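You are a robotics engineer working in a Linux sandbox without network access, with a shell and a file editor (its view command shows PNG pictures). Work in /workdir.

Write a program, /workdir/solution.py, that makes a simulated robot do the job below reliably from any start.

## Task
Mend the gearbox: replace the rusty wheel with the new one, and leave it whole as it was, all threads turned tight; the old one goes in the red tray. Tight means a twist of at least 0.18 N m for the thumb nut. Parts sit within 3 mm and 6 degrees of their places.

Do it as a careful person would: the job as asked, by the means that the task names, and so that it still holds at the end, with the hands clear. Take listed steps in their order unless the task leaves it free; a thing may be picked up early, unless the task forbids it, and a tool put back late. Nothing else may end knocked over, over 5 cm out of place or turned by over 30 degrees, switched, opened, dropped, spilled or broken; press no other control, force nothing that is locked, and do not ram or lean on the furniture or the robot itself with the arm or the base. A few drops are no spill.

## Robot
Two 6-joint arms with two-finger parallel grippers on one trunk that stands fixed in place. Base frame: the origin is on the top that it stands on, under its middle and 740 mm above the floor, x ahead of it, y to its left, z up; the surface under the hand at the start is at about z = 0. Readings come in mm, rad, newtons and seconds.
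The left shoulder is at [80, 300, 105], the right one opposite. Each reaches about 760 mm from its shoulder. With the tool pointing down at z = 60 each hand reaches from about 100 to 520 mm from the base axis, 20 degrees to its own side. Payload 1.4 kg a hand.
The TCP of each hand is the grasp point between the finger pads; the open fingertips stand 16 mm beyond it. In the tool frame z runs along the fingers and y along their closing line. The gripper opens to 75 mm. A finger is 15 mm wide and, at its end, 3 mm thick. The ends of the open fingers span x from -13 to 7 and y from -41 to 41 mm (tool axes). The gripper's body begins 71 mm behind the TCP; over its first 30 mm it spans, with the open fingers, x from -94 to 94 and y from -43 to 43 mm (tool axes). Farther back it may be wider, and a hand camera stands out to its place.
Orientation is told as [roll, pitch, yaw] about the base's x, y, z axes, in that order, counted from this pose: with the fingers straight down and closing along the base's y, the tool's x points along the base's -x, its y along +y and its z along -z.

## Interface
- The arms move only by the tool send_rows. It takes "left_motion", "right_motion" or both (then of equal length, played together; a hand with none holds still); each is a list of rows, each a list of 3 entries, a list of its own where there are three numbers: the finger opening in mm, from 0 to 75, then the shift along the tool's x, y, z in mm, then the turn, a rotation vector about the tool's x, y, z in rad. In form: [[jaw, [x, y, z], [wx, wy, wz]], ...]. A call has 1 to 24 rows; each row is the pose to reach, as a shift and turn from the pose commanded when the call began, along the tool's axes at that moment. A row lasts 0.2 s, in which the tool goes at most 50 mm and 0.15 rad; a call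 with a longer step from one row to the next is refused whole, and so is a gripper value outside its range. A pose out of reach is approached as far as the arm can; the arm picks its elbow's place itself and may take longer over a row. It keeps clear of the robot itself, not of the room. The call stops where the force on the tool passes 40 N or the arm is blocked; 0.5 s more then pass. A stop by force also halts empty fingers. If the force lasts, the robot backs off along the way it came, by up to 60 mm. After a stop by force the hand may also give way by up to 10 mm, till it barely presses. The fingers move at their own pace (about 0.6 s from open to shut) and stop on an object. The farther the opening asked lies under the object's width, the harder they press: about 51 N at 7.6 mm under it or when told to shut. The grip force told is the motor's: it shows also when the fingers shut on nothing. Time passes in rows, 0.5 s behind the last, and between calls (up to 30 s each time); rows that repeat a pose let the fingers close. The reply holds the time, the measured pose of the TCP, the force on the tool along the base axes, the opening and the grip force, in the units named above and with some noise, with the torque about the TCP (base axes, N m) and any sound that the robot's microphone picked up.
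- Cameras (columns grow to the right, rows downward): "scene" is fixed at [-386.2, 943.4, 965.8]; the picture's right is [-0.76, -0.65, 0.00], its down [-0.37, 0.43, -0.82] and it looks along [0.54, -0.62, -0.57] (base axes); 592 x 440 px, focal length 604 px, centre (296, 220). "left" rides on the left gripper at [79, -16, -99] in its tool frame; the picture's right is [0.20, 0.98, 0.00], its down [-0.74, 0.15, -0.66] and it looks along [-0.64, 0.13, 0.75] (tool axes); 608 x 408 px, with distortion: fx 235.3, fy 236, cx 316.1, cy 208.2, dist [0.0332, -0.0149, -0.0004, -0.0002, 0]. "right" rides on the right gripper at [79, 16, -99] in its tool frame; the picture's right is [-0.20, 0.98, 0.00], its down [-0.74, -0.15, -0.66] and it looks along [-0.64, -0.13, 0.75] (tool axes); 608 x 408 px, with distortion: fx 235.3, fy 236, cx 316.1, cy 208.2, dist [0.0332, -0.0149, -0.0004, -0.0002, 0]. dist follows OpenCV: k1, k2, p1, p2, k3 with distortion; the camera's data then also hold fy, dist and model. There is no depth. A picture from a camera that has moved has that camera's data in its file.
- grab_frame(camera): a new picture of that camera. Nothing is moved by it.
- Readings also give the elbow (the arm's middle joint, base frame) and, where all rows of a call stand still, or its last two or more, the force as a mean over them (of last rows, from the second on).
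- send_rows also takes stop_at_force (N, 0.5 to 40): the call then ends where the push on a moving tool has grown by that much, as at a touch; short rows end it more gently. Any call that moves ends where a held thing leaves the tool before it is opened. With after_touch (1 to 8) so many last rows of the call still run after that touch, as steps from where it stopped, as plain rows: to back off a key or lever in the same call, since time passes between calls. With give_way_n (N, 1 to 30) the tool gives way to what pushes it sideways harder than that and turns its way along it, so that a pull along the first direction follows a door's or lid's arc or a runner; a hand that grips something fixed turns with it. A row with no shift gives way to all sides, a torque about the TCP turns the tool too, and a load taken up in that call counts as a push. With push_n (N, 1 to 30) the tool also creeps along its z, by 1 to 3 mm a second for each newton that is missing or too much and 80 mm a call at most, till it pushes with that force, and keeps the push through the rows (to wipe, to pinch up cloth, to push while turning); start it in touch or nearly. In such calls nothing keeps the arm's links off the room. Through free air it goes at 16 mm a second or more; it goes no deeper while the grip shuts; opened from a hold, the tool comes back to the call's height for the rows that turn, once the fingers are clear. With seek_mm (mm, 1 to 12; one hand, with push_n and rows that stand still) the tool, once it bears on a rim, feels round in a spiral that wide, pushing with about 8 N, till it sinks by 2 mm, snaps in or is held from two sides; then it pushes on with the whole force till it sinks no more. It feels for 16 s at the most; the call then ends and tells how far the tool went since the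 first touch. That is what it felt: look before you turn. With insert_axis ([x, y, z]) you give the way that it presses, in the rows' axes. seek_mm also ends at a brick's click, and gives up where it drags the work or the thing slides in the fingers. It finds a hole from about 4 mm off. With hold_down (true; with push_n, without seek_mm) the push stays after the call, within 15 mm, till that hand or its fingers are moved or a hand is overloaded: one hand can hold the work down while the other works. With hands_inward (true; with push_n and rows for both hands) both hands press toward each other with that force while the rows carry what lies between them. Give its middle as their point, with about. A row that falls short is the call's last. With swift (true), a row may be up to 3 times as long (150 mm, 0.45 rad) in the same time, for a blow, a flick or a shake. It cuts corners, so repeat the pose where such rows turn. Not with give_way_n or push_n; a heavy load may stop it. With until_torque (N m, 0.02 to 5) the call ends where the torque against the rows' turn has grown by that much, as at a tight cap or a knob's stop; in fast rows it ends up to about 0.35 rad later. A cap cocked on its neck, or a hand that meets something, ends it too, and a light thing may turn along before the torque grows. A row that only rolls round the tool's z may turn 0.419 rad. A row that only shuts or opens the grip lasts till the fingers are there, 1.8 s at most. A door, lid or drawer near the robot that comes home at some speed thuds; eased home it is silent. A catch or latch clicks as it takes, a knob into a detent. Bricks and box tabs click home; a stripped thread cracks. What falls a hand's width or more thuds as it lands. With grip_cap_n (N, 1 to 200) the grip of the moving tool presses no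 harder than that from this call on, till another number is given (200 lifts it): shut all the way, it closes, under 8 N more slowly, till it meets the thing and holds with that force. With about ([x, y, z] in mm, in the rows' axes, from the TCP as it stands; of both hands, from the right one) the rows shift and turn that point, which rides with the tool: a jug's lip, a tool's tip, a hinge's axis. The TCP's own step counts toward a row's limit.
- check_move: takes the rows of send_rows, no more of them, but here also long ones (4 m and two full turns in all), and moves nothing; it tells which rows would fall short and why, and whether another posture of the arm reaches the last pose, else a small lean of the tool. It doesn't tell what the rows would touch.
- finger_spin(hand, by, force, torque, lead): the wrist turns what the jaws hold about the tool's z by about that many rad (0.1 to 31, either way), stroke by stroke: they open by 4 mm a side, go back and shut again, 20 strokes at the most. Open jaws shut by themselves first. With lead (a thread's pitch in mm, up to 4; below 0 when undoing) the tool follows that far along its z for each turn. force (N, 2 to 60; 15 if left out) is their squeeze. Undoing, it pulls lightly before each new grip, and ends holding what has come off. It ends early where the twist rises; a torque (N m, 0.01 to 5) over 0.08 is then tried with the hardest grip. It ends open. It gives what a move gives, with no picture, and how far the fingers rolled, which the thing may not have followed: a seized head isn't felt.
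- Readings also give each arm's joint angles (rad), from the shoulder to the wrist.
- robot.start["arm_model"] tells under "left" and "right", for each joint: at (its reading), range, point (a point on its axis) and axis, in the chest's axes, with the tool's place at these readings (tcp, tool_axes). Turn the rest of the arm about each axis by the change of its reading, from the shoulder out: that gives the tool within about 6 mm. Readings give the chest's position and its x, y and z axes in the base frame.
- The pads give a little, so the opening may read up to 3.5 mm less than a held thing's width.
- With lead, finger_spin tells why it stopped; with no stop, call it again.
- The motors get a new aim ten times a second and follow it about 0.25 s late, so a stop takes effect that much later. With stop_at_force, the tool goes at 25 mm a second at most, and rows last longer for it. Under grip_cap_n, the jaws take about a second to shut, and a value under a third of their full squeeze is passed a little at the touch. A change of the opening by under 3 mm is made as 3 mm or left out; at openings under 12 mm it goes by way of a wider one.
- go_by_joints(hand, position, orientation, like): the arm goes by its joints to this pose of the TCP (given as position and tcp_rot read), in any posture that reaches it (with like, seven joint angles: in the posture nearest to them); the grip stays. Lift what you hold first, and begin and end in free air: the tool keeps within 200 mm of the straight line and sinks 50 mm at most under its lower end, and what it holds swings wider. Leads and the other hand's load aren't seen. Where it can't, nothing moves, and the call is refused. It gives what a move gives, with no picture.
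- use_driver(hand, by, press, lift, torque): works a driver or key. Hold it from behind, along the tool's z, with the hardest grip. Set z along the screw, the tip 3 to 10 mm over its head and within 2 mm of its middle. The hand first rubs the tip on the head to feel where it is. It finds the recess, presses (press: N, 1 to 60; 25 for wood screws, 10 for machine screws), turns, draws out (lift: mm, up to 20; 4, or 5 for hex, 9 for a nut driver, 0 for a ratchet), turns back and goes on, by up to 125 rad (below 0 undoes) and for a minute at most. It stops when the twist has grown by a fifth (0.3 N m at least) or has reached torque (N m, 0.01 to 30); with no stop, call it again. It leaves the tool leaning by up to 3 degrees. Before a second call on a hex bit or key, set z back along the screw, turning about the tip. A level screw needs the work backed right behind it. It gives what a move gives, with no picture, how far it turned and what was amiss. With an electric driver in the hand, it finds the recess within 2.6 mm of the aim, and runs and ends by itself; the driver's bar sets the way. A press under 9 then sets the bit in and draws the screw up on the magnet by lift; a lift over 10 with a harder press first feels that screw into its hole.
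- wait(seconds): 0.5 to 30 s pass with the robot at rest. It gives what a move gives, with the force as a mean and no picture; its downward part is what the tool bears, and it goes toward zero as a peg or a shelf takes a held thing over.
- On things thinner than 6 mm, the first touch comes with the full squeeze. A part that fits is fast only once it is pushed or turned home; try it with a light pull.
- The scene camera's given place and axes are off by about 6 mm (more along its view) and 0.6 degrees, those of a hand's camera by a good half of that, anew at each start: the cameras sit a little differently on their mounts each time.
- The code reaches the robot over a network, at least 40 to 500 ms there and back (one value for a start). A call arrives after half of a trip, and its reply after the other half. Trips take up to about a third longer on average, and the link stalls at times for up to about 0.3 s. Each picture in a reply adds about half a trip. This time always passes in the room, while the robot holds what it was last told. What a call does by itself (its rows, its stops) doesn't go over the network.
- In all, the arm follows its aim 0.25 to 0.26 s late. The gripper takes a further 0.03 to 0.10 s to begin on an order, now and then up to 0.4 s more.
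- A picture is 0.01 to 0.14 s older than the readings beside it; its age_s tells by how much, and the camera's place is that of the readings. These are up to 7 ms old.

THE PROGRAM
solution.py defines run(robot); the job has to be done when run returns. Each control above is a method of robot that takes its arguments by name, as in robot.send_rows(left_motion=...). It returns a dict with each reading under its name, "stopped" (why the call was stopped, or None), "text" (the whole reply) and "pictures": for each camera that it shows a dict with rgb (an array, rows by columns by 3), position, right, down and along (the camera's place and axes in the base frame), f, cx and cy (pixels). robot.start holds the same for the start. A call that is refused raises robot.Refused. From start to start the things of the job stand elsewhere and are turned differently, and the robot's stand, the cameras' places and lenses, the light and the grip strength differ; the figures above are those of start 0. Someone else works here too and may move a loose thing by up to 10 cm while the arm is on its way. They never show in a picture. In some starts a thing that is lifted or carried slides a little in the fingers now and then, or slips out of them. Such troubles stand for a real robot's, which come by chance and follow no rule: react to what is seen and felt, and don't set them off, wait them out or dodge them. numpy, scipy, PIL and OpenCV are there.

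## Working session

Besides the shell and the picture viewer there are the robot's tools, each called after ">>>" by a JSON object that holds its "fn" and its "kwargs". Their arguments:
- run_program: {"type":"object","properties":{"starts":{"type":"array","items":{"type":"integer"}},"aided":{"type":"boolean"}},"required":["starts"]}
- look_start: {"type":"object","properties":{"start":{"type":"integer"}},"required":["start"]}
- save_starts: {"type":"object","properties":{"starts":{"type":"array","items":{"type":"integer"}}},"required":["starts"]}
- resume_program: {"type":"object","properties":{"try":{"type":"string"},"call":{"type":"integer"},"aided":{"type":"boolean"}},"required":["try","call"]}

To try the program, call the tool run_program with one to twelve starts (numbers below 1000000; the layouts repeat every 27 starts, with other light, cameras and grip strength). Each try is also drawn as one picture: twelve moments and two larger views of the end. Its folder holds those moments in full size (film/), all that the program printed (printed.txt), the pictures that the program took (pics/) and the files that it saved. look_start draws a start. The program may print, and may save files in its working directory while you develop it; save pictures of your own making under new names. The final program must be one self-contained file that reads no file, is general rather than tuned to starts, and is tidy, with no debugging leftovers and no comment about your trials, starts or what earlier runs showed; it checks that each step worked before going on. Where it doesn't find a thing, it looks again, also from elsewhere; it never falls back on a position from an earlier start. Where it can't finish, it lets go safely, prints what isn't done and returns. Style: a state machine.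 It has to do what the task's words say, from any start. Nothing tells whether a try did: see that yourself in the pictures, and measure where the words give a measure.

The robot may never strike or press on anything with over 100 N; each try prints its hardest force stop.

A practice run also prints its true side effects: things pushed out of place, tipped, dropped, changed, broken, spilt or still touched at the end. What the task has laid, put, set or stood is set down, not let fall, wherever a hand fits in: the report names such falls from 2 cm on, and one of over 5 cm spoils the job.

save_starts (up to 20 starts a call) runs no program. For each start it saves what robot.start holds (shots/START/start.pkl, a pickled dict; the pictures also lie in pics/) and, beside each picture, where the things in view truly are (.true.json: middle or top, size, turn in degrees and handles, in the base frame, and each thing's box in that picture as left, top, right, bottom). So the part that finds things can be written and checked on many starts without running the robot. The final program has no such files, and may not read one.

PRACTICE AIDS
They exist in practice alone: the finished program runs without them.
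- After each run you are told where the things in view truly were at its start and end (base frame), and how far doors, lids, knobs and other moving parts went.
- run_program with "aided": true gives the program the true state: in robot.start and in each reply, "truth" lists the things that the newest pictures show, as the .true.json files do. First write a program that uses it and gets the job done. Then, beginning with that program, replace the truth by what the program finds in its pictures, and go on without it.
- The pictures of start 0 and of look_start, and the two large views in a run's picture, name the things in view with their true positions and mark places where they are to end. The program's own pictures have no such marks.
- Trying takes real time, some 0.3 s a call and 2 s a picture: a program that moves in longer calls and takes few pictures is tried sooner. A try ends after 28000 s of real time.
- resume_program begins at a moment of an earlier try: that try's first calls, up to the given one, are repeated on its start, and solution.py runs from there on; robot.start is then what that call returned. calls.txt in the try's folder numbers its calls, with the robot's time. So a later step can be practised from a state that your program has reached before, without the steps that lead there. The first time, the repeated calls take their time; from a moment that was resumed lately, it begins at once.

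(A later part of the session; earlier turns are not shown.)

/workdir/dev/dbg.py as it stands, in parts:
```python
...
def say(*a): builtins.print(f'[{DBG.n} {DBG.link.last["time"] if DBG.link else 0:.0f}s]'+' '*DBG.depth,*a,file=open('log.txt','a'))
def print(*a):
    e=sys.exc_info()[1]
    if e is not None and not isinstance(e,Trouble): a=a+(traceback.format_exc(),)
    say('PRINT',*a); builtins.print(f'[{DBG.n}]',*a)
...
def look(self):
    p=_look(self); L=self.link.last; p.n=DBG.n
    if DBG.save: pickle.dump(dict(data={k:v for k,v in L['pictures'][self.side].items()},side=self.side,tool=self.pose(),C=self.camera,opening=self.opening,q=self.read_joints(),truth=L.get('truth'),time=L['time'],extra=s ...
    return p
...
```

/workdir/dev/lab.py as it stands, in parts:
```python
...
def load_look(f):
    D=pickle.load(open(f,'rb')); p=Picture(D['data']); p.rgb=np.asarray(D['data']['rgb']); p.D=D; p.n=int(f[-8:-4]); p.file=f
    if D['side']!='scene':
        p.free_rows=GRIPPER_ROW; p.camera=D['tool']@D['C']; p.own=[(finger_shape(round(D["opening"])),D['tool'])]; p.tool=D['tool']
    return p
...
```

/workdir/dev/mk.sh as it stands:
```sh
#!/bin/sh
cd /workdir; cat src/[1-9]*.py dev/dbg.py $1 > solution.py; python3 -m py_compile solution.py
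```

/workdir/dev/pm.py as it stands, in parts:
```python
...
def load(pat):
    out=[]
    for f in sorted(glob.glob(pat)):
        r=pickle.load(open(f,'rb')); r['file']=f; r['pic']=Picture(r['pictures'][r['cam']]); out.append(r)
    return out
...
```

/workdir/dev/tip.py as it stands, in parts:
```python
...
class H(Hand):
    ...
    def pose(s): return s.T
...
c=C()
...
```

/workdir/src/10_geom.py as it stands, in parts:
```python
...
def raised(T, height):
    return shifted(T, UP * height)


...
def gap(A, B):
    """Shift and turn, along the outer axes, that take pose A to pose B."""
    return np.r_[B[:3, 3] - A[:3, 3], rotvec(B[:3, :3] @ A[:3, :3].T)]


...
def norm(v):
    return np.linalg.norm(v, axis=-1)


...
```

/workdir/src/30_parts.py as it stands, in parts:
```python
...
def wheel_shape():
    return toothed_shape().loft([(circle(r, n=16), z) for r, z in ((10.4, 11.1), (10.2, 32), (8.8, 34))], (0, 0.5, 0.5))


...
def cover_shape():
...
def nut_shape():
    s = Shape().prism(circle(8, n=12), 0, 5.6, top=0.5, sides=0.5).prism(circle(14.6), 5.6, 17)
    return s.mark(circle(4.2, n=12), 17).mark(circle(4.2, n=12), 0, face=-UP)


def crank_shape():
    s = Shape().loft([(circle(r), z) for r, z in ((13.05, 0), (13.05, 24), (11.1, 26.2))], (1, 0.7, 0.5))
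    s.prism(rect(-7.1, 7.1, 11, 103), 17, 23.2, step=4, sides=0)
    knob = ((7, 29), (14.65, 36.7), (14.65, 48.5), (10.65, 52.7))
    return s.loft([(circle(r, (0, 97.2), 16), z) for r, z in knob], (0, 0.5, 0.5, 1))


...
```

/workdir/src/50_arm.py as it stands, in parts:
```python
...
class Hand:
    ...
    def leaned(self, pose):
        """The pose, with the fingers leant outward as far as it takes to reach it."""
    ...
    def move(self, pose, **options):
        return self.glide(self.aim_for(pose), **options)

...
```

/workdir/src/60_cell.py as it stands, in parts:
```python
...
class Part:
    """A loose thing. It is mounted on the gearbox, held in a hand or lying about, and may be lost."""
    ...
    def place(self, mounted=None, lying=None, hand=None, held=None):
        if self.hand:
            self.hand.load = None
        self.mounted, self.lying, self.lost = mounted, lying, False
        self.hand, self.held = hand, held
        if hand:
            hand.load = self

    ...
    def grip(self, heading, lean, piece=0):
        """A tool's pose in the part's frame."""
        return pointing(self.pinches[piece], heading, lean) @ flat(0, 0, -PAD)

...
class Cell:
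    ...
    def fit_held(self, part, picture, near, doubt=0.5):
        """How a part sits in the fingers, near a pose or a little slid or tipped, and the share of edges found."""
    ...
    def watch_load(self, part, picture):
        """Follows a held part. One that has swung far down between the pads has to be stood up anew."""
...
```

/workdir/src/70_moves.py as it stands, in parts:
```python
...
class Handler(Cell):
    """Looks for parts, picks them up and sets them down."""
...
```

View /tmp/g.png

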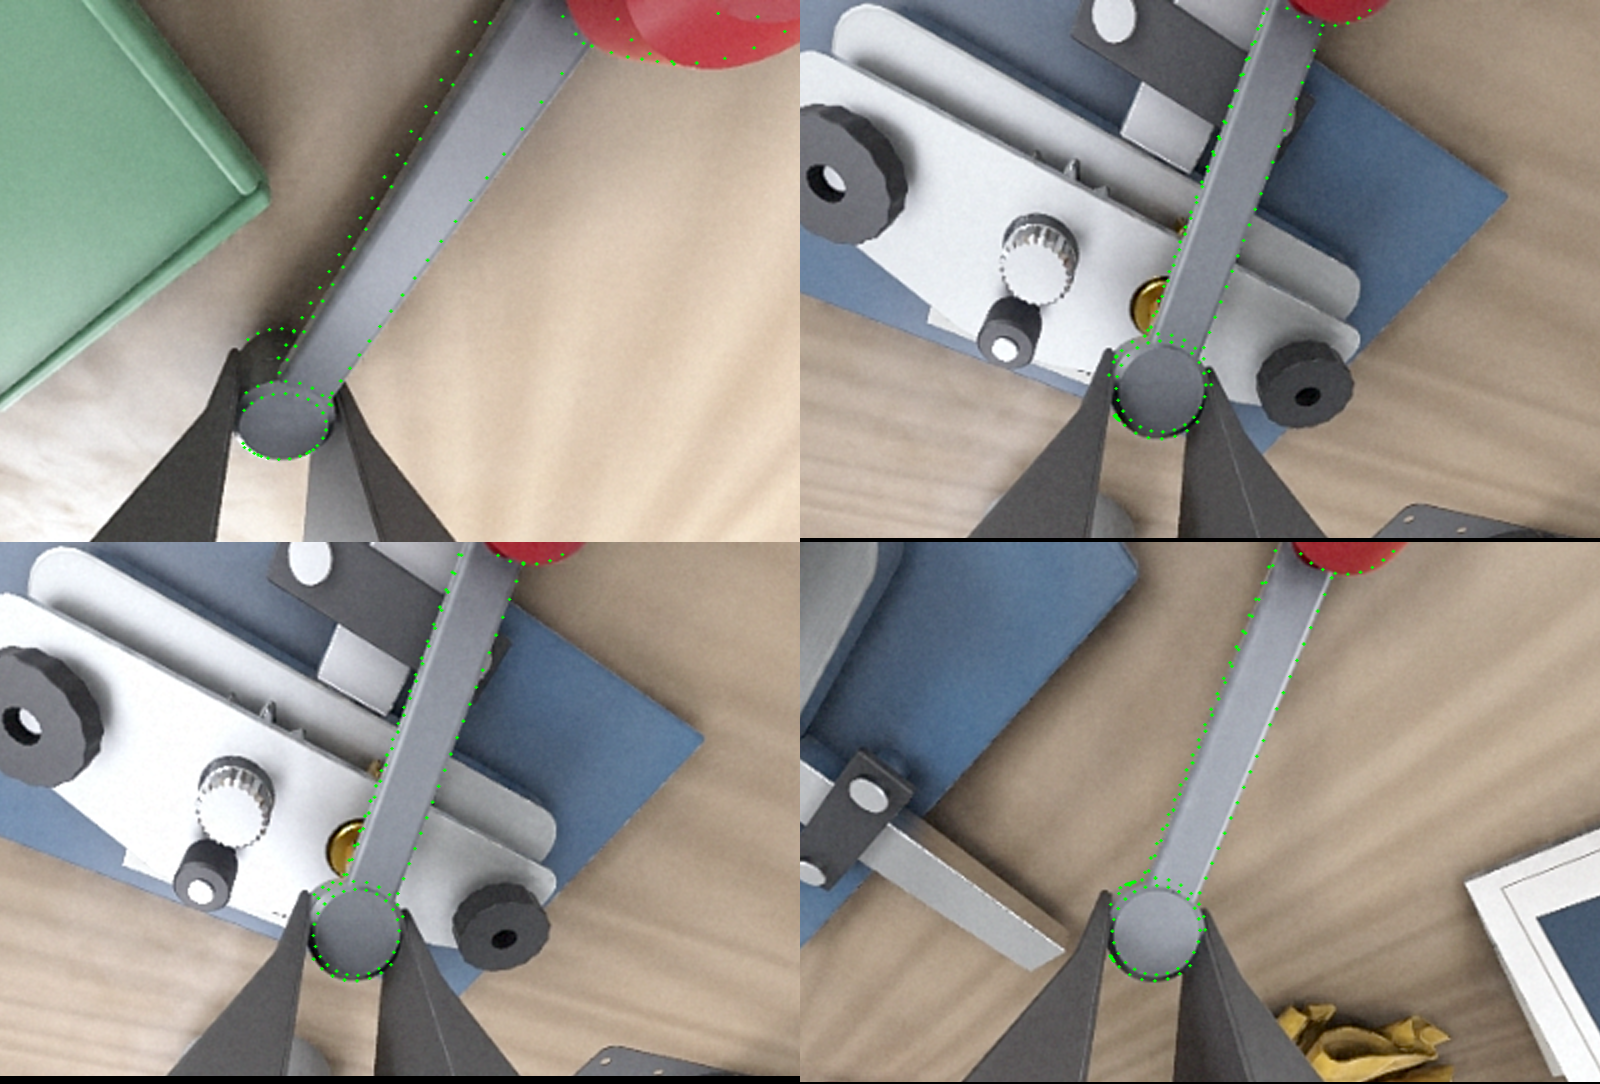

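```bash
cd /workdir && cat > dev/swing.py <<'E'
__name__='x'
exec(open('/workdir/dev/tip.py').read())
import collections
SH={'crank':crank_shape(),'thumb nut':nut_shape(),'cover':cover_shape(),'rusty wheel':wheel_shape(),'new wheel':wheel_shape()}
cnt=collections.Counter(); k=int(sys.argv[1])
for i,f in enumerate(sorted(glob.glob('/workdir/runs/02[2-6]*/look_*.pkl'))):
    if i%2!=k: continue
    D=pickle.load(open(f,'rb')); q=[q for q in D['extra']['parts'] if q['hand']==D['side']]
    if not q or 'pick' in D['where'][-1:]: continue
    q=q[0]; p=load_look(f); h.T=D['tool']; part=Part(q['name'],SH[q['name']],(),1); part.place(hand=h,held=q['held'])
    held,s=c.fit_held(part,p,q['held']); cnt[q['name']]+=1
    if s<0.4:
        cnt[q['name']+' low']+=1; e=''
        try: c.watch_load(part,p)
        except Trouble as ex: e='SWUNG'
        if e or norm(gap(held,part.held))>1e-6: print(f[14:],q['name'],D['where'][-3:],round(s,2),e,gap(q['held'],part.held)[3:],round(c.fit_held(part,p,part.held)[1],2))
print(cnt)
E
(OMP_NUM_THREADS=1 python3 dev/swing.py 0 > /tmp/s0.txt 2>&1 &  OMP_NUM_THREADS=1 python3 dev/swing.py 1 > /tmp/s1.txt 2>&1; wait); cat /tmp/s0.txt /tmp/s1.txt
```

```text
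True
Counter({'thumb nut': 75, 'crank': 66, 'cover': 35, 'new wheel': 30, 'rusty wheel': 11, 'crank low': 5, 'new wheel low': 1})
True
Counter({'thumb nut': 74, 'crank': 62, 'cover': 30, 'new wheel': 28, 'rusty wheel': 7, 'crank low': 4, 'new wheel low': 3})
```

```bash
cd /workdir && cat > dev/tipper.py <<'E'

# forced swings: once for each chosen (part, direction), during a carry
PLAN=[]
_hop=Handler.hop
def hop(self,hand,goal,jaw=None):
    part=hand.load
    if part and not part.fallen:
        key=part.name.split()[0]+('+' if norm((goal[:2,3]-self.box[:2,3]))<110 else '-')
        if key in PLAN and norm(gap(hand.pose(),goal)[:2])>60:
            PLAN.remove(key); before=part.held
            hand.move(hand.leaned(raised(hand.pose(),max(0,120-hand.pose()[2,3]))))
            for cap in (8,6,4.5,3.5,2.7,2,1.5,1,1,1):
                hand.grip(0,grip_cap_n=cap); hand.grip(0,grip_cap_n=200)
                try: self.watch_load(part,hand.look())
                except Trouble: pass
                tip=gap(before,part.held); part.held=before; part.fallen=False
                say('FORCED SWING',key,cap,tip,hand.opening)
                if abs(tip[4])>0.12: break
            builtins.print('swing',key,cap,tip)
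    _hop(self,hand,goal,jaw)
Handler.hop=hop
_run=run
def run(robot):
    global PLAN
    RND=np.random.default_rng(int(abs(robot.start['left_position'][0]*1000+robot.start['right_position'][2]*10)))
    PLAN=['crank-','cover-','cover+','crank+']; _run(robot)
E
sh dev/mk.sh
```

```text
(no output)
```

>>> {"fn": "run_program", "kwargs": {"starts": [109]}}

```text
start 109: the program ran to its end; ended at 1188 s after 625 calls; force stops 0; side effects: none; picture: runs/028_start109/film.png
truly, at the start (base frame, mm): gearbox housing middle [236.0, 12.0, 29.0], turned -99.0 degrees; new wheel middle [312.0, 289.0, 27.0], turned 37.0 degrees; gear cover middle [191.0, 20.0, 53.0], turned -99.0 degrees; thumb nut middle [211.0, 91.0, 55.0], turned -99.0 degrees; thumb nut middle [188.0, -55.0, 55.0], turned -99.0 degrees; crank middle [245.0, -11.0, 76.0], turned -84.0 degrees; rusty wheel middle [203.0, 39.0, 45.0], turned -99.0 degrees; scrap top [379.0, -348.0, 4.0], turned -66.0 degrees; green parts tray middle [342.0, 300.0, 6.0], turned -70.0 degrees; red tray middle [379.0, -348.0, 16.0], turned -66.0 degrees; opener leaflet middle [581.0, 321.0, 133.0], turned -100.0 degrees; yellow t-shirt middle [568.0, -33.0, 38.0], its own corners (two of the hem, then the upper outer ends) [[653.0, -44.0, 2.0], [563.0, -60.0, 2.0], [550.0, 67.0, 1.0], [625.0, -108.0, 2.0]], the middle of its top edge [479.0, 27.0, 1.0], 17% lying open
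truly, at the end (base frame, mm): gearbox housing middle [237.0, 12.0, 29.0], turned -99.0 degrees; new wheel middle [203.0, 39.0, 45.0], turned -8.0 degrees; gear cover middle [192.0, 20.0, 53.0], turned -100.0 degrees; thumb nut middle [211.0, 91.0, 55.0], turned 177.0 degrees; thumb nut middle [188.0, -55.0, 55.0], turned -18.0 degrees; crank middle [245.0, -12.0, 76.0], turned -85.0 degrees; rusty wheel middle [376.0, -359.0, 21.0], turned -122.0 degrees; scrap top [379.0, -348.0, 4.0], turned -66.0 degrees; green parts tray middle [342.0, 300.0, 6.0], turned -70.0 degrees; red tray middle [379.0, -348.0, 16.0], turned -66.0 degrees; opener leaflet middle [581.0, 321.0, 133.0], turned -100.0 degrees
[625] The gearbox is mended.
[625] END 1188.0
```

```bash
cd /workdir && grep -E "watch_load crank|PRINT|!!" runs/028_start109/log.txt | cut -c1-170; sh dev/mk.sh dev/tipper.py
```

```text
[43 70s]   !! send_rows: heard: pop
[47 78s]   < watch_load crank . = None grip at [0.3  0.49 6.71] axis [0. 0.] yaw -76.2
[398 700s]   !! send_rows: stopped in row 15 (left hand): the torque grew by the amount asked; the commanded pose is now the measured one
[456 864s]   !! send_rows: stopped in row 20 (left hand): the torque grew by the amount asked; the commanded pose is now the measured one
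[548 1082s]   !! send_rows: stopped in row 3 (right hand): the torque grew by the amount asked; the commanded pose is now the measured one
[574 1114s]   < watch_load crank . = None grip at [0.02 0.61 7.88] axis [-0.05 -0.  ] yaw -75.6
[581 1120s]   < watch_load crank . = None grip at [-0.03  0.62  7.96] axis [-0.05 -0.  ] yaw -75.6
[590 1127s]   < watch_load crank . = None grip at [-0.07  0.62  8.04] axis [-0.05 -0.  ] yaw -75.6
[602 1143s]  !! send_rows: heard: snap
[625 1188s] PRINT The gearbox is mended.
[625 1188s] PRINT END 1188.0
```

>>> {"fn": "run_program", "kwargs": {"starts": [109,4,13], "aided": true}}

```text
start 109: the program ran to its end; ended at 1308 s after 739 calls; force stops 0; side effects: none; picture: runs/029_start109/film.png
truly, at the start (base frame, mm): gearbox housing middle [236.0, 12.0, 29.0], turned -99.0 degrees; new wheel middle [312.0, 289.0, 27.0], turned 37.0 degrees; gear cover middle [191.0, 20.0, 53.0], turned -99.0 degrees; thumb nut middle [211.0, 91.0, 55.0], turned -99.0 degrees; thumb nut middle [188.0, -55.0, 55.0], turned -99.0 degrees; crank middle [245.0, -11.0, 76.0], turned -84.0 degrees; rusty wheel middle [203.0, 39.0, 45.0], turned -99.0 degrees; scrap top [379.0, -348.0, 4.0], turned -66.0 degrees; green parts tray middle [342.0, 300.0, 6.0], turned -70.0 degrees; red tray middle [379.0, -348.0, 16.0], turned -66.0 degrees; opener leaflet middle [581.0, 321.0, 133.0], turned -100.0 degrees; yellow t-shirt middle [568.0, -33.0, 38.0], its own corners (two of the hem, then the upper outer ends) [[653.0, -44.0, 2.0], [563.0, -60.0, 2.0], [550.0, 67.0, 1.0], [625.0, -108.0, 2.0]], the middle of its top edge [479.0, 27.0, 1.0], 17% lying open
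truly, at the end (base frame, mm): gearbox housing middle [237.0, 12.0, 29.0], turned -99.0 degrees; new wheel middle [203.0, 39.0, 45.0], turned -8.0 degrees; gear cover middle [192.0, 20.0, 53.0], turned -99.0 degrees; thumb nut middle [211.0, 91.0, 55.0], turned 21.0 degrees; thumb nut middle [188.0, -55.0, 55.0], turned -11.0 degrees; crank middle [245.0, -12.0, 76.0], turned -85.0 degrees; rusty wheel middle [375.0, -361.0, 21.0], turned -122.0 degrees; scrap top [379.0, -348.0, 4.0], turned -66.0 degrees; green parts tray middle [342.0, 300.0, 6.0], turned -70.0 degrees; red tray middle [379.0, -348.0, 16.0], turned -66.0 degrees; opener leaflet middle [581.0, 321.0, 133.0], turned -100.0 degrees
swing crank- 8 [ 4.62  0.14 -0.78  0.    0.28  0.05]
[52] Trouble with 'take off the crank': the crank has swung round in the fingers.
swing cover- 1 [-0.1  -0.02  0.09 -0.   -0.   -0.  ]
swing cover+ 1 [ 0.02 -0.11 -0.01  0.    0.   -0.  ]
swing crank+ 4.5 [ 2.95  0.18  0.17 -0.    0.25  0.03]
[739] The gearbox is mended.
[739] END 1307.7

start 4: the program ran to its end; ended at 1308 s after 759 calls; force stops 0; side effects: none; picture: runs/029_start4/film.png
truly, at the start (base frame, mm): gearbox housing middle [284.0, 46.0, 29.0], turned -111.0 degrees; new wheel middle [433.0, 267.0, 17.0], turned -7.0 degrees; gear cover middle [241.0, 62.0, 53.0], turned -111.0 degrees; thumb nut middle [275.0, 129.0, 55.0], turned -111.0 degrees; thumb nut middle [223.0, -10.0, 55.0], turned -111.0 degrees; crank middle [288.0, 21.0, 76.0], turned -96.0 degrees; rusty wheel middle [256.0, 79.0, 45.0], turned -111.0 degrees; scrap top [396.0, -238.0, 4.0], turned -97.0 degrees; red tray middle [396.0, -238.0, 16.0], turned -97.0 degrees; green parts tray middle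 [357.0, 387.0, 6.0], turned -87.0 degrees; opener leaflet middle [595.0, 402.0, 133.0], turned -91.0 degrees; yellow t-shirt middle [568.0, 67.0, 38.0], its own corners (two of the hem, then the upper outer ends) [[653.0, 56.0, 2.0], [563.0, 40.0, 2.0], [550.0, 167.0, 1.0], [625.0, -8.0, 2.0]], the middle of its top edge [479.0, 127.0, 1.0], 17% lying open
truly, at the end (base frame, mm): gearbox housing middle [284.0, 46.0, 29.0], turned -111.0 degrees; new wheel middle [257.0, 79.0, 45.0], turned -51.0 degrees; gear cover middle [242.0, 62.0, 53.0], turned -111.0 degrees; thumb nut middle [275.0, 129.0, 55.0], turned -108.0 degrees; thumb nut middle [223.0, -10.0, 55.0], turned -106.0 degrees; crank middle [287.0, 20.0, 76.0], turned -97.0 degrees; rusty wheel middle [395.0, -236.0, 21.0], turned -118.0 degrees; scrap top [396.0, -238.0, 4.0], turned -97.0 degrees; green parts tray middle [357.0, 387.0, 6.0], turned -87.0 degrees; red tray middle [396.0, -238.0, 16.0], turned -97.0 degrees; opener leaflet middle [595.0, 402.0, 133.0], turned -91.0 degrees
swing crank- 2 [ 1.86  0.18 -0.08 -0.    0.15  0.  ]
swing cover- 1 [-0.06  0.06 -0.02  0.   -0.    0.  ]
swing cover+ 1 [-0.03  0.09 -0.03 -0.   -0.    0.  ]
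swing crank+ 6 [ 4.8   0.19 -0.76 -0.    0.27  0.05]
[662] Trouble with 'put the crank back': the crank has swung round in the fingers.
[759] The gearbox is mended.
[759] END 1308.1

start 13: the program ran to its end; ended at 1300 s after 714 calls; force stops 0; side effects: none; picture: runs/029_start13/film.png
truly, at the start (base frame, mm): gearbox housing middle [304.0, -162.0, 29.0], turned -104.0 degrees; new wheel middle [437.0, 33.0, 17.0], turned 91.0 degrees; gear cover middle [260.0, -151.0, 53.0], turned -104.0 degrees; thumb nut middle [286.0, -81.0, 55.0], turned -104.0 degrees; thumb nut middle [250.0, -225.0, 55.0], turned -104.0 degrees; crank middle [311.0, -186.0, 76.0], turned -89.0 degrees; rusty wheel middle [273.0, -132.0, 45.0], turned -104.0 degrees; scrap top [400.0, -442.0, 4.0], turned -74.0 degrees; red tray middle [400.0, -442.0, 16.0], turned -74.0 degrees; green parts tray middle [397.0, 142.0, 6.0], turned -85.0 degrees; opener leaflet middle [601.0, 212.0, 133.0], turned -88.0 degrees; yellow t-shirt middle [568.0, -133.0, 38.0], its own corners (two of the hem, then the upper outer ends) [[653.0, -144.0, 2.0], [563.0, -160.0, 2.0], [550.0, -33.0, 1.0], [625.0, -208.0, 2.0]], the middle of its top edge [479.0, -73.0, 1.0], 17% lying open; ring nut middle [500.0, 388.0, -268.0], turned -90.0 degrees; glass crate middle [220.0, 313.0, -261.0], turned -90.0 degrees; grey parts tray middle [555.0, 313.0, -275.0], turned -90.0 degrees; pump barrel middle [625.0, 401.0, -236.0], turned -90.0 degrees
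truly, at the end (base frame, mm): gearbox housing middle [304.0, -162.0, 29.0], turned -104.0 degrees; new wheel middle [273.0, -132.0, 45.0], turned -43.0 degrees; gear cover middle [261.0, -151.0, 53.0], turned -104.0 degrees; thumb nut middle [286.0, -81.0, 55.0], turned -14.0 degrees; thumb nut middle [250.0, -225.0, 55.0], turned -162.0 degrees; crank middle [311.0, -186.0, 76.0], turned -89.0 degrees; rusty wheel middle [395.0, -443.0, 21.0], turned -148.0 degrees; scrap top [399.0, -445.0, 4.0], turned -75.0 degrees; red tray middle [399.0, -445.0, 16.0], turned -75.0 degrees; green parts tray middle [397.0, 142.0, 6.0], turned -85.0 degrees; yellow t-shirt middle [568.0, -133.0, 38.0], its own corners (two of the hem, then the upper outer ends) [[653.0, -144.0, 2.0], [563.0, -160.0, 2.0], [550.0, -33.0, 1.0], [625.0, -208.0, 2.0]], the middle of its top edge [479.0, -73.0, 1.0], 17% lying open; opener leaflet middle [601.0, 212.0, 133.0], turned -88.0 degrees; glass crate middle [220.0, 313.0, -261.0], turned -90.0 degrees
swing crank- 8 [ 4.68 -0.19 -1.25  0.    0.27 -0.05]
[50] Trouble with 'take off the crank': the crank has swung round in the fingers.
swing cover- 1 [ 0.07 -0.02 -0.09  0.   -0.   -0.  ]
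swing cover+ 1 [-0.02 -0.04 -0.02  0.    0.   -0.  ]
swing crank+ 8 [ 4.23 -0.13 -0.81 -0.    0.24 -0.03]
[714] The gearbox is mended.
[714] END 1300.0
```

```bash
cd /workdir && sed -i 's/for cap in (8,6,4.5,3.5,2.7,2,1.5,1,1,1):/for cap in (5,4,3,2.5,2,1.5,1,1,1,1,1,1):/; s/if abs(tip\[4\])>0.12: break/if abs(tip[4])>0.55: break/; s/PLAN=\[.crank-.,.cover-.,.cover+.,.crank+.\]/PLAN=["crank-","crank+"]/' dev/tipper.py && sh dev/mk.sh dev/tipper.py
```

```text
(no output)
```

>>> {"fn": "run_program", "kwargs": {"starts": [109,5,6,7], "aided": true}}

```text
start 109: the program ran to its end; ended at 1363 s after 705 calls; force stops 0; side effects: none; picture: runs/030_start109/film.png
truly, at the start (base frame, mm): gearbox housing middle [236.0, 12.0, 29.0], turned -99.0 degrees; new wheel middle [312.0, 289.0, 27.0], turned 37.0 degrees; gear cover middle [191.0, 20.0, 53.0], turned -99.0 degrees; thumb nut middle [211.0, 91.0, 55.0], turned -99.0 degrees; thumb nut middle [188.0, -55.0, 55.0], turned -99.0 degrees; crank middle [245.0, -11.0, 76.0], turned -84.0 degrees; rusty wheel middle [203.0, 39.0, 45.0], turned -99.0 degrees; scrap top [379.0, -348.0, 4.0], turned -66.0 degrees; green parts tray middle [342.0, 300.0, 6.0], turned -70.0 degrees; red tray middle [379.0, -348.0, 16.0], turned -66.0 degrees; opener leaflet middle [581.0, 321.0, 133.0], turned -100.0 degrees; yellow t-shirt middle [568.0, -33.0, 38.0], its own corners (two of the hem, then the upper outer ends) [[653.0, -44.0, 2.0], [563.0, -60.0, 2.0], [550.0, 67.0, 1.0], [625.0, -108.0, 2.0]], the middle of its top edge [479.0, 27.0, 1.0], 17% lying open
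truly, at the end (base frame, mm): gearbox housing middle [237.0, 12.0, 29.0], turned -99.0 degrees; new wheel middle [203.0, 40.0, 45.0], turned -8.0 degrees; gear cover middle [192.0, 20.0, 53.0], turned -99.0 degrees; thumb nut middle [211.0, 91.0, 55.0], turned 26.0 degrees; thumb nut middle [188.0, -55.0, 55.0], turned -10.0 degrees; crank middle [245.0, -12.0, 76.0], turned -85.0 degrees; rusty wheel middle [374.0, -360.0, 21.0], turned -122.0 degrees; scrap top [379.0, -348.0, 4.0], turned -66.0 degrees; green parts tray middle [280.0, 482.0, 6.0], turned -42.0 degrees; red tray middle [379.0, -348.0, 16.0], turned -66.0 degrees; opener leaflet middle [581.0, 321.0, 133.0], turned -100.0 degrees
swing crank- 4 [ 8.37  0.38 -0.6  -0.02  0.8   0.05]
[54] Trouble with 'take off the crank': the crank has swung round in the fingers.
swing crank+ 1 [ 5.95  0.41 -0.7  -0.01  0.55  0.03]
[612] Trouble with 'put the crank back': the crank has swung round in the fingers.
[705] The gearbox is mended.
[705] END 1363.4

start 5: the program ran to its end; ended at 1472 s after 755 calls; force stops 0; side effects: none; picture: runs/030_start5/film.png
truly, at the start (base frame, mm): gearbox housing middle [282.0, -30.0, 29.0], turned -137.0 degrees; new wheel middle [382.0, 333.0, 17.0], turned -54.0 degrees; gear cover middle [251.0, 4.0, 53.0], turned -137.0 degrees; thumb nut middle [311.0, 48.0, 55.0], turned -137.0 degrees; thumb nut middle [202.0, -52.0, 55.0], turned -137.0 degrees; crank middle [274.0, -54.0, 76.0], turned -122.0 degrees; rusty wheel middle [272.0, 12.0, 45.0], turned -137.0 degrees; scrap top [369.0, -352.0, 4.0], turned -69.0 degrees; red tray middle [369.0, -352.0, 16.0], turned -69.0 degrees; green parts tray middle [355.0, 238.0, 6.0],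 turned -91.0 degrees; opener leaflet middle [582.0, 325.0, 133.0], turned -89.0 degrees; yellow t-shirt middle [568.0, -33.0, 38.0], its own corners (two of the hem, then the upper outer ends) [[653.0, -44.0, 2.0], [563.0, -60.0, 2.0], [550.0, 67.0, 1.0], [625.0, -108.0, 2.0]], the middle of its top edge [479.0, 27.0, 1.0], 17% lying open
truly, at the end (base frame, mm): gearbox housing middle [282.0, -30.0, 29.0], turned -137.0 degrees; brass gear middle [241.0, -16.0, 46.0], turned -122.0 degrees; new wheel middle [272.0, 13.0, 45.0], turned -107.0 degrees; gear cover middle [251.0, 4.0, 53.0], turned -138.0 degrees; thumb nut middle [311.0, 48.0, 55.0], turned -98.0 degrees; thumb nut middle [202.0, -52.0, 55.0], turned 151.0 degrees; crank middle [275.0, -53.0, 76.0], turned -121.0 degrees; rusty wheel middle [369.0, -344.0, 21.0], turned -149.0 degrees; scrap top [369.0, -352.0, 4.0], turned -69.0 degrees; red tray middle [369.0, -352.0, 16.0], turned -69.0 degrees; green parts tray middle [355.0, 238.0, 6.0], turned -91.0 degrees; opener leaflet middle [582.0, 325.0, 133.0], turned -89.0 degrees
swing crank- 1 [ 7.28 -0.73  0.32  0.01  0.63 -0.04]
[83] Trouble with 'take off the crank': the crank has swung round in the fingers.
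[262] Trouble with 'take off the thumb nuts': the thumb nut has slipped out.
[363] Trouble with 'put in the new wheel': the new wheel has slipped out.
[700] Trouble with 'put the crank back': the crank has slipped out.
[755] The gearbox is mended.
[755] END 1472.3

start 6: the program ran to its end; ended at 1515 s after 801 calls; force stops 0; side effects: none; picture: runs/030_start6/film.png
truly, at the start (base frame, mm): gearbox housing middle [292.0, -25.0, 29.0], turned -104.0 degrees; new wheel middle [444.0, 206.0, 17.0], turned 35.0 degrees; gear cover middle [248.0, -13.0, 53.0], turned -104.0 degrees; thumb nut middle [274.0, 56.0, 55.0], turned -104.0 degrees; thumb nut middle [237.0, -87.0, 55.0], turned -104.0 degrees; crank middle [298.0, -49.0, 76.0], turned -89.0 degrees; rusty wheel middle [261.0, 5.0, 45.0], turned -104.0 degrees; scrap top [431.0, -283.0, 4.0], turned -117.0 degrees; red tray middle [431.0, -283.0, 16.0], turned -117.0 degrees; green parts tray middle [340.0, 260.0, 6.0], turned -90.0 degrees; opener leaflet middle [612.0, 356.0, 133.0], turned -91.0 degrees; yellow t-shirt middle [568.0, -33.0, 38.0], its own corners (two of the hem, then the upper outer ends) [[653.0, -44.0, 2.0], [563.0, -60.0, 2.0], [550.0, 67.0, 1.0], [625.0, -108.0, 2.0]], the middle of its top edge [479.0, 27.0, 1.0], 17% lying open
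truly, at the end (base frame, mm): gearbox housing middle [292.0, -25.0, 29.0], turned -104.0 degrees; brass gear middle [251.0, -36.0, 46.0], turned -89.0 degrees; new wheel middle [261.0, 5.0, 45.0], turned 16.0 degrees; gear cover middle [248.0, -14.0, 53.0], turned -104.0 degrees; thumb nut middle [274.0, 56.0, 55.0], turned -121.0 degrees; crank middle [299.0, -47.0, 76.0], turned -87.0 degrees; rusty wheel middle [429.0, -292.0, 21.0], turned -121.0 degrees; scrap top [440.0, -291.0, 4.0], turned -111.0 degrees; green parts tray middle [340.0, 260.0, 6.0], turned -90.0 degrees; red tray middle [440.0, -291.0, 16.0], turned -111.0 degrees; opener leaflet middle [612.0, 356.0, 133.0], turned -91.0 degrees
swing crank- 1 [ 7.69 -0.56 -1.15  0.01  0.67 -0.05]
[69] Trouble with 'take off the crank': the crank has swung round in the fingers.
swing crank+ 1 [ 7.32 -0.52  0.35  0.01  0.6  -0.04]
[725] Trouble with 'put the crank back': the crank has swung round in the fingers.
[801] The gearbox is mended.
[801] END 1515.2

start 7: the program ran to its end; ended at 1312 s after 720 calls; force stops 0; side effects: none; picture: runs/030_start7/film.png
truly, at the start (base frame, mm): gearbox housing middle [285.0, -21.0, 29.0], turned -56.0 degrees; new wheel middle [394.0, 276.0, 25.0], turned -59.0 degrees; gear cover middle [248.0, -46.0, 53.0], turned -56.0 degrees; thumb nut middle [213.0, 20.0, 55.0], turned -56.0 degrees; thumb nut middle [296.0, -103.0, 55.0], turned -56.0 degrees; crank middle [308.0, -32.0, 76.0], turned -41.0 degrees; rusty wheel middle [242.0, -24.0, 45.0], turned -56.0 degrees; scrap top [344.0, -307.0, 4.0], turned -102.0 degrees; green parts tray middle [365.0, 287.0, 6.0], turned -79.0 degrees; red tray middle [344.0, -307.0,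 16.0], turned -102.0 degrees; opener leaflet middle [585.0, 359.0, 133.0], turned -95.0 degrees; yellow t-shirt middle [568.0, -33.0, 38.0], its own corners (two of the hem, then the upper outer ends) [[653.0, -44.0, 2.0], [563.0, -60.0, 2.0], [550.0, 67.0, 1.0], [625.0, -108.0, 2.0]], the middle of its top edge [479.0, 27.0, 1.0], 17% lying open
truly, at the end (base frame, mm): gearbox housing middle [286.0, -21.0, 29.0], turned -56.0 degrees; brass gear middle [266.0, -59.0, 46.0], turned -41.0 degrees; new wheel middle [242.0, -24.0, 45.0], turned -24.0 degrees; gear cover middle [248.0, -46.0, 53.0], turned -56.0 degrees; thumb nut middle [296.0, -103.0, 55.0], turned 2.0 degrees; crank middle [308.0, -33.0, 76.0], turned -42.0 degrees; rusty wheel middle [344.0, -311.0, 21.0], turned -121.0 degrees; scrap top [344.0, -307.0, 4.0], turned -102.0 degrees; red tray middle [344.0, -307.0, 16.0], turned -102.0 degrees; green parts tray middle [365.0, 287.0, 6.0], turned -79.0 degrees; opener leaflet middle [585.0, 359.0, 133.0], turned -95.0 degrees
swing crank- 2 [ 7.98 -0.7  -1.68  0.02  0.59 -0.06]
[63] Trouble with 'take off the crank': the crank has swung round in the fingers.
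swing crank+ 1.5 [ 7.59 -0.6  -0.22  0.01  0.63 -0.04]
[635] Trouble with 'put the crank back': the crank has swung round in the fingers.
[720] The gearbox is mended.
[720] END 1312.0
```

View /workdir/runs/030_start109/film.png

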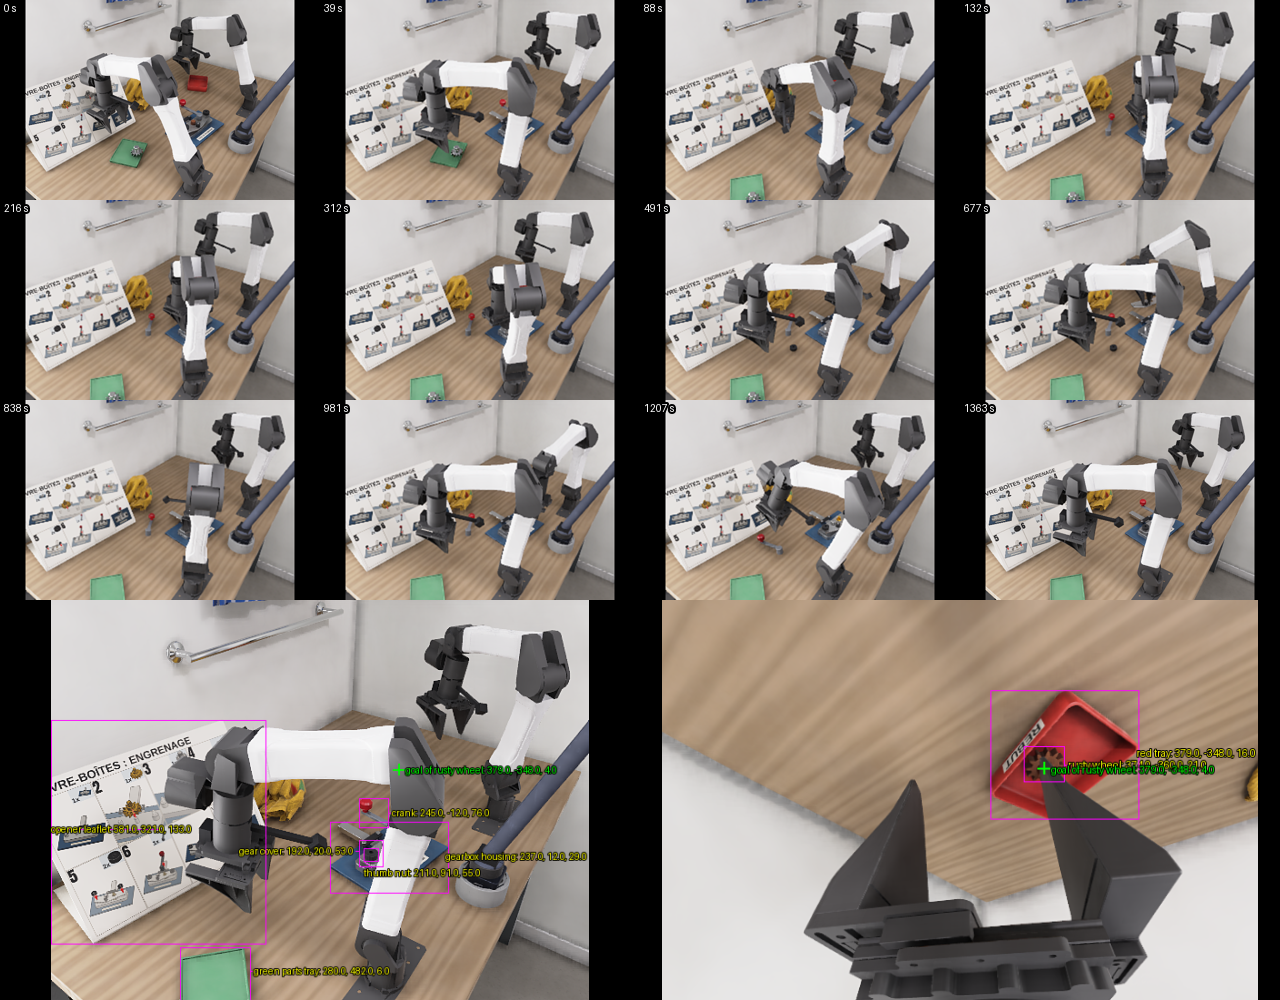

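```bash
cd /workdir && sed -n '/FORCED SWING crank-/,/> nuts_off/p' runs/030_start109/log.txt | cut -c1-190 | head -60; echo; grep -E "red tray|rusty" runs/030_start6/log.txt | cut -c1-150
```

```text
[48 68s]   FORCED SWING crank- 5 [ 4.04  0.51 -0.01 -0.01  0.3   0.05] 24.8
[51 73s]   < fit_held crank . <0.9,0.3,19.4 y75.7 t0.1v> = (<0.9,0.3,19.4 y75.7 t0.1v>, 0.25) 
[51 73s]   < fit_held crank . <2.6,0.3,19.1 y75.7 t8.7v> = (<2.6,0.3,19.1 y75.7 t8.7v>, 0.25) 
[51 73s]   < fit_held crank . <4.3,0.3,18.6 y75.7 t17.3v> = (<4.3,0.3,18.6 y75.7 t17.3v>, 0.25) 
[51 73s]   < fit_held crank . <5.8,0.3,17.9 y75.7 t25.9v> = (<5.8,0.3,17.9 y75.7 t25.9v>, 0.25) 
[51 73s]   < fit_held crank . <7.2,0.3,16.9 y75.7 t34.5v> = (<7.4,0.4,16.9 y75.7 t34.6v>, 0.27) 
[51 73s]   < fit_held crank . <8.5,0.3,15.7 y75.7 t43.1v> = (<9.3,0.7,18.8 y78.8 t45.7v>, 0.41) 
[51 73s]   < fit_held crank . <9.5,0.3,14.4 y75.7 t51.7v> = (<10.7,0.4,19.7 y73.4 t54.0v>, 0.33) 
[51 73s]   < fit_held crank . <10.4,0.3,12.9 y75.7 t60.3v> = (<10.3,0.3,23.9 y74.5 t60.3v>, 0.29) 
[51 73s]   < fit_held crank . <11.0,0.3,11.3 y75.7 t68.9v> = (<11.2,0.6,20.6 y74.8 t68.9v>, 0.26) 
[51 73s]   < fit_held crank . <11.3,0.3,9.6 y75.7 t77.4v> = (<11.3,0.3,9.6 y75.7 t77.4v>, 0.25) 
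[51 73s]   < fit_held crank . <11.4,0.3,7.9 y75.7 t86.0v> = (<11.4,0.3,7.9 y75.7 t86.0v>, 0.25) 
[51 73s]   < fit_held crank . <11.3,0.3,6.2 y-75.7 t85.4> = (<11.3,0.3,6.2 y-75.7 t85.4>, 0.25) 
[51 73s]   < fit_held crank . <10.9,0.3,4.5 y-75.7 t76.8> = (<10.9,0.3,4.5 y-75.7 t76.8>, 0.25) 
[51 73s]   FORCED SWING crank- 4 [ 8.37  0.38 -0.6  -0.02  0.8   0.05] 24.8
[53 81s]   < travel left <225.5,439.4,73.3 y75.7 t10.6v> = None l p=[243.5 422.8  88.6] hd=1.29 tilt=0.27 lead=[-17.3  17.5 -15.6] F=[1.6, -4.7, 6.8] Mz=-0.28 jaw=24.8
[54 81s]   < fit_held crank . <0.9,0.3,19.4 y75.7 t0.1v> = (<1.3,0.4,19.5 y77.3 t0.1v>, 0.26) 
[54 81s]   < fit_held crank . <2.6,0.3,19.1 y75.7 t8.7v> = (<2.6,0.3,19.1 y75.7 t8.7v>, 0.25) 
[54 81s]   < fit_held crank . <4.3,0.3,18.6 y75.7 t17.3v> = (<4.3,0.3,18.6 y75.7 t17.3v>, 0.25) 
[54 81s]   < fit_held crank . <5.8,0.3,17.9 y75.7 t25.9v> = (<5.6,0.9,21.9 y76.7 t26.0v>, 0.28) 
[54 81s]   < fit_held crank . <7.2,0.3,16.9 y75.7 t34.5v> = (<7.7,1.4,20.1 y81.2 t35.1v>, 0.53) 
[54 81s]   < fit_held crank . <8.5,0.3,15.7 y75.7 t43.1v> = (<9.6,0.1,16.5 y72.9 t43.4v>, 0.32) 
[54 81s]   < fit_held crank . <9.5,0.3,14.4 y75.7 t51.7v> = (<9.6,0.6,23.2 y76.4 t51.5v>, 0.35) 
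[54 81s]   < fit_held crank . <10.4,0.3,12.9 y75.7 t60.3v> = (<9.3,0.7,15.7 y76.5 t54.9v>, 0.32) 
[54 81s]   < fit_held crank . <11.0,0.3,11.3 y75.7 t68.9v> = (<11.0,0.3,11.3 y75.7 t68.9v>, 0.25) 
[54 81s]   < fit_held crank . <11.3,0.3,9.6 y75.7 t77.4v> = (<11.3,0.3,9.6 y75.7 t77.4v>, 0.25) 
[54 81s]   < fit_held crank . <11.4,0.3,7.9 y75.7 t86.0v> = (<11.4,0.3,7.9 y75.7 t86.0v>, 0.25) 
[54 81s] PRINT Trouble with 'take off the crank': the crank has swung round in the fingers.
[54 81s] > retrieve crank
[54 81s]  > park crank
[54 81s]   < parking_spot crank left <-0.6,-5.3,20.9 y81.2 t35.1v> left = (2.60, <345.0,180.0,2.4 y-150.0 t10.7>) 
[56 90s]   < travel left <344.9,181.4,75.9 y-68.0 t24.9v> = None l p=[342.6 183.9  73.9] hd=-1.18 tilt=0.42 lead=[ 2.3 -2.6  2.3] F=[-0.8, 0.4, -1.4] Mz=0.06 jaw=24.8
[57 90s]   < fit_held crank . <7.7,1.4,20.1 y81.2 t35.1v> = (<7.8,1.4,20.0 y81.1 t35.1v>, 0.55) 
[57 90s]   < watch_load crank . = None grip at [0.62 0.81 9.74] axis [-0.57 -0.05] yaw -81.1
[66 101s]   < set_down crank <345.0,180.0,2.4 y-150.0 t10.7> = True 
[68 108s]  < travel left <328.7,123.6,150.0 y18.1 t8.6v> 75.00 = None l p=[329.  123.5 150.6] hd=0.31 tilt=0.15 lead=[-0.3  0.1 -0.6] F=[-0.5, 1.6, -1.7] Mz=-0.02 jaw=74.8
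[69 108s]  < find_box . = (<205.1,24.4,-3.5 y-96.6 t4.2>, 0.61) 
[70 112s]  < travel left <332.9,158.1,150.0 y-27.8 t8.6v> 75.00 = None l p=[334.  157.4 149.5] hd=-0.49 tilt=0.15 lead=[-1.3  0.6  0.5] F=[1.1, -1.4, 0.3] Mz=0.04 jaw=74.8
[71 112s]  < find_box . = (<205.2,25.8,-1.7 y-97.1 t0.6>, 0.66) 
[72 116s]  < travel left <360.5,179.1,150.0 y-73.6 t8.6v> 75.00 = None l p=[360.5 179.3 150.1] hd=-1.28 tilt=0.15 lead=[-0.1 -0.2 -0. ] F=[-0.1, 0.0, -0.4] Mz=0.05 jaw=74.8
[73 116s]  < find_box . = (<203.4,24.8,0.5 y-97.6 t0.4>, 0.64) 
[73 116s]  < best = (<347.7,181.5,2.2 y-150.2 t10.4>, 0.54) 
[73 116s]  < is_settled crank = True <347.7,181.5,2.2 y-150.2 t10.4> askew 0.00
[73 116s] > crank_off
[73 116s]  < parking_spot cover right <-21.3,-25.9,23.5 y120.0 t0.0v> right = (0.60, <345.0,-165.0,0.0 y-135.0 t0.0>) 
[73 116s]  < parking_spot cover left <-21.3,-25.9,23.5 y60.0 t0.0v> left = (2.46, <180.0,480.0,0.0 y75.0 t0.0>) 
[73 116s]  < berth cover = (., .) 
[73 116s] > nuts_off

[8 13s]  < spot red tray . = 0.94 <425.1,-287.6,4.3 y62.6 t0.8>
[26 44s]  < spot red tray . = 0.93 <428.6,-288.1,0.6 y63.0 t0.9>
[28 48s]  < spot red tray . = 0.95 <431.5,-289.4,-2.2 y62.5 t1.3>
[295 647s]  > pick rusty wheel .
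[295 647s]   < choose_grip rusty wheel . (0.00, 0.19, -0.19, 0.38, 0.55) = (right, <0.0,0.0,30.5 y120.0 t0.0v>) 
[314 668s]   < close_in right rusty wheel <0.0,0.0,30.5 y120.0 t0.0v> = True r p=[259.4   7.6  57.6] hd=0.29 tilt=0.00 lead=[ 1.8 -0.6  0.7] F=[0.7, 2
[315 670s]   < squeeze right rusty wheel = None r p=[259.6   7.8  57.6] hd=0.30 tilt=0.00 lead=[ 1.7 -0.8  0.7] F=[0.2, 2.0, 0.7] Mz=-0.01 jaw=20.6
[316 670s]   < fit_held rusty wheel . <0.2,-0.0,29.6 y119.9 t0.1v> = (<-0.3,-0.3,29.3 y119.6 t0.1v>, 0.62) 
[318 674s]   < draw_up rusty wheel 49 = True r p=[260.3   7.4  81.8] hd=0.30 tilt=0.01 lead=[ 1.  -0.4  5.5] F=[1.0, 1.4, -1.3] Mz=-0.05 jaw=20.6 unde
[320 678s]  < fit_held rusty wheel . <-0.3,-0.3,29.3 y119.6 t0.1v> = (<-0.2,-0.5,29.3 y120.1 t0.1v>, 0.56) 
[320 678s]  < watch_load rusty wheel . = None grip at [-0.17 -0.48  6.81] axis [0. 0.] yaw -120.1
[320 678s]  < spot red tray . = 0.64 <435.7,-289.0,0.5 y67.6 t1.1>
[329 690s]  < spot rusty wheel . = 0.82 <431.6,-289.9,0.9 y-119.3 t0.3>
[329 690s]  < set_down rusty wheel <431.5,-289.4,4.0 y-120.0 t0.0> = True 
[786 1482s]   < spot red tray . = 0.93 <440.0,-290.8,2.1 y70.3 t0.6>
[788 1486s]   < spot red tray . = 0.95 <443.6,-290.6,-2.2 y70.1 t0.3>
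[790 1490s]   < spot rusty wheel . = 0.85 <435.3,-290.6,-0.7 y0.4 t0.3>
[792 1494s]   < spot rusty wheel . = 0.83 <434.9,-291.5,-0.7 y0.2 t0.3>
```

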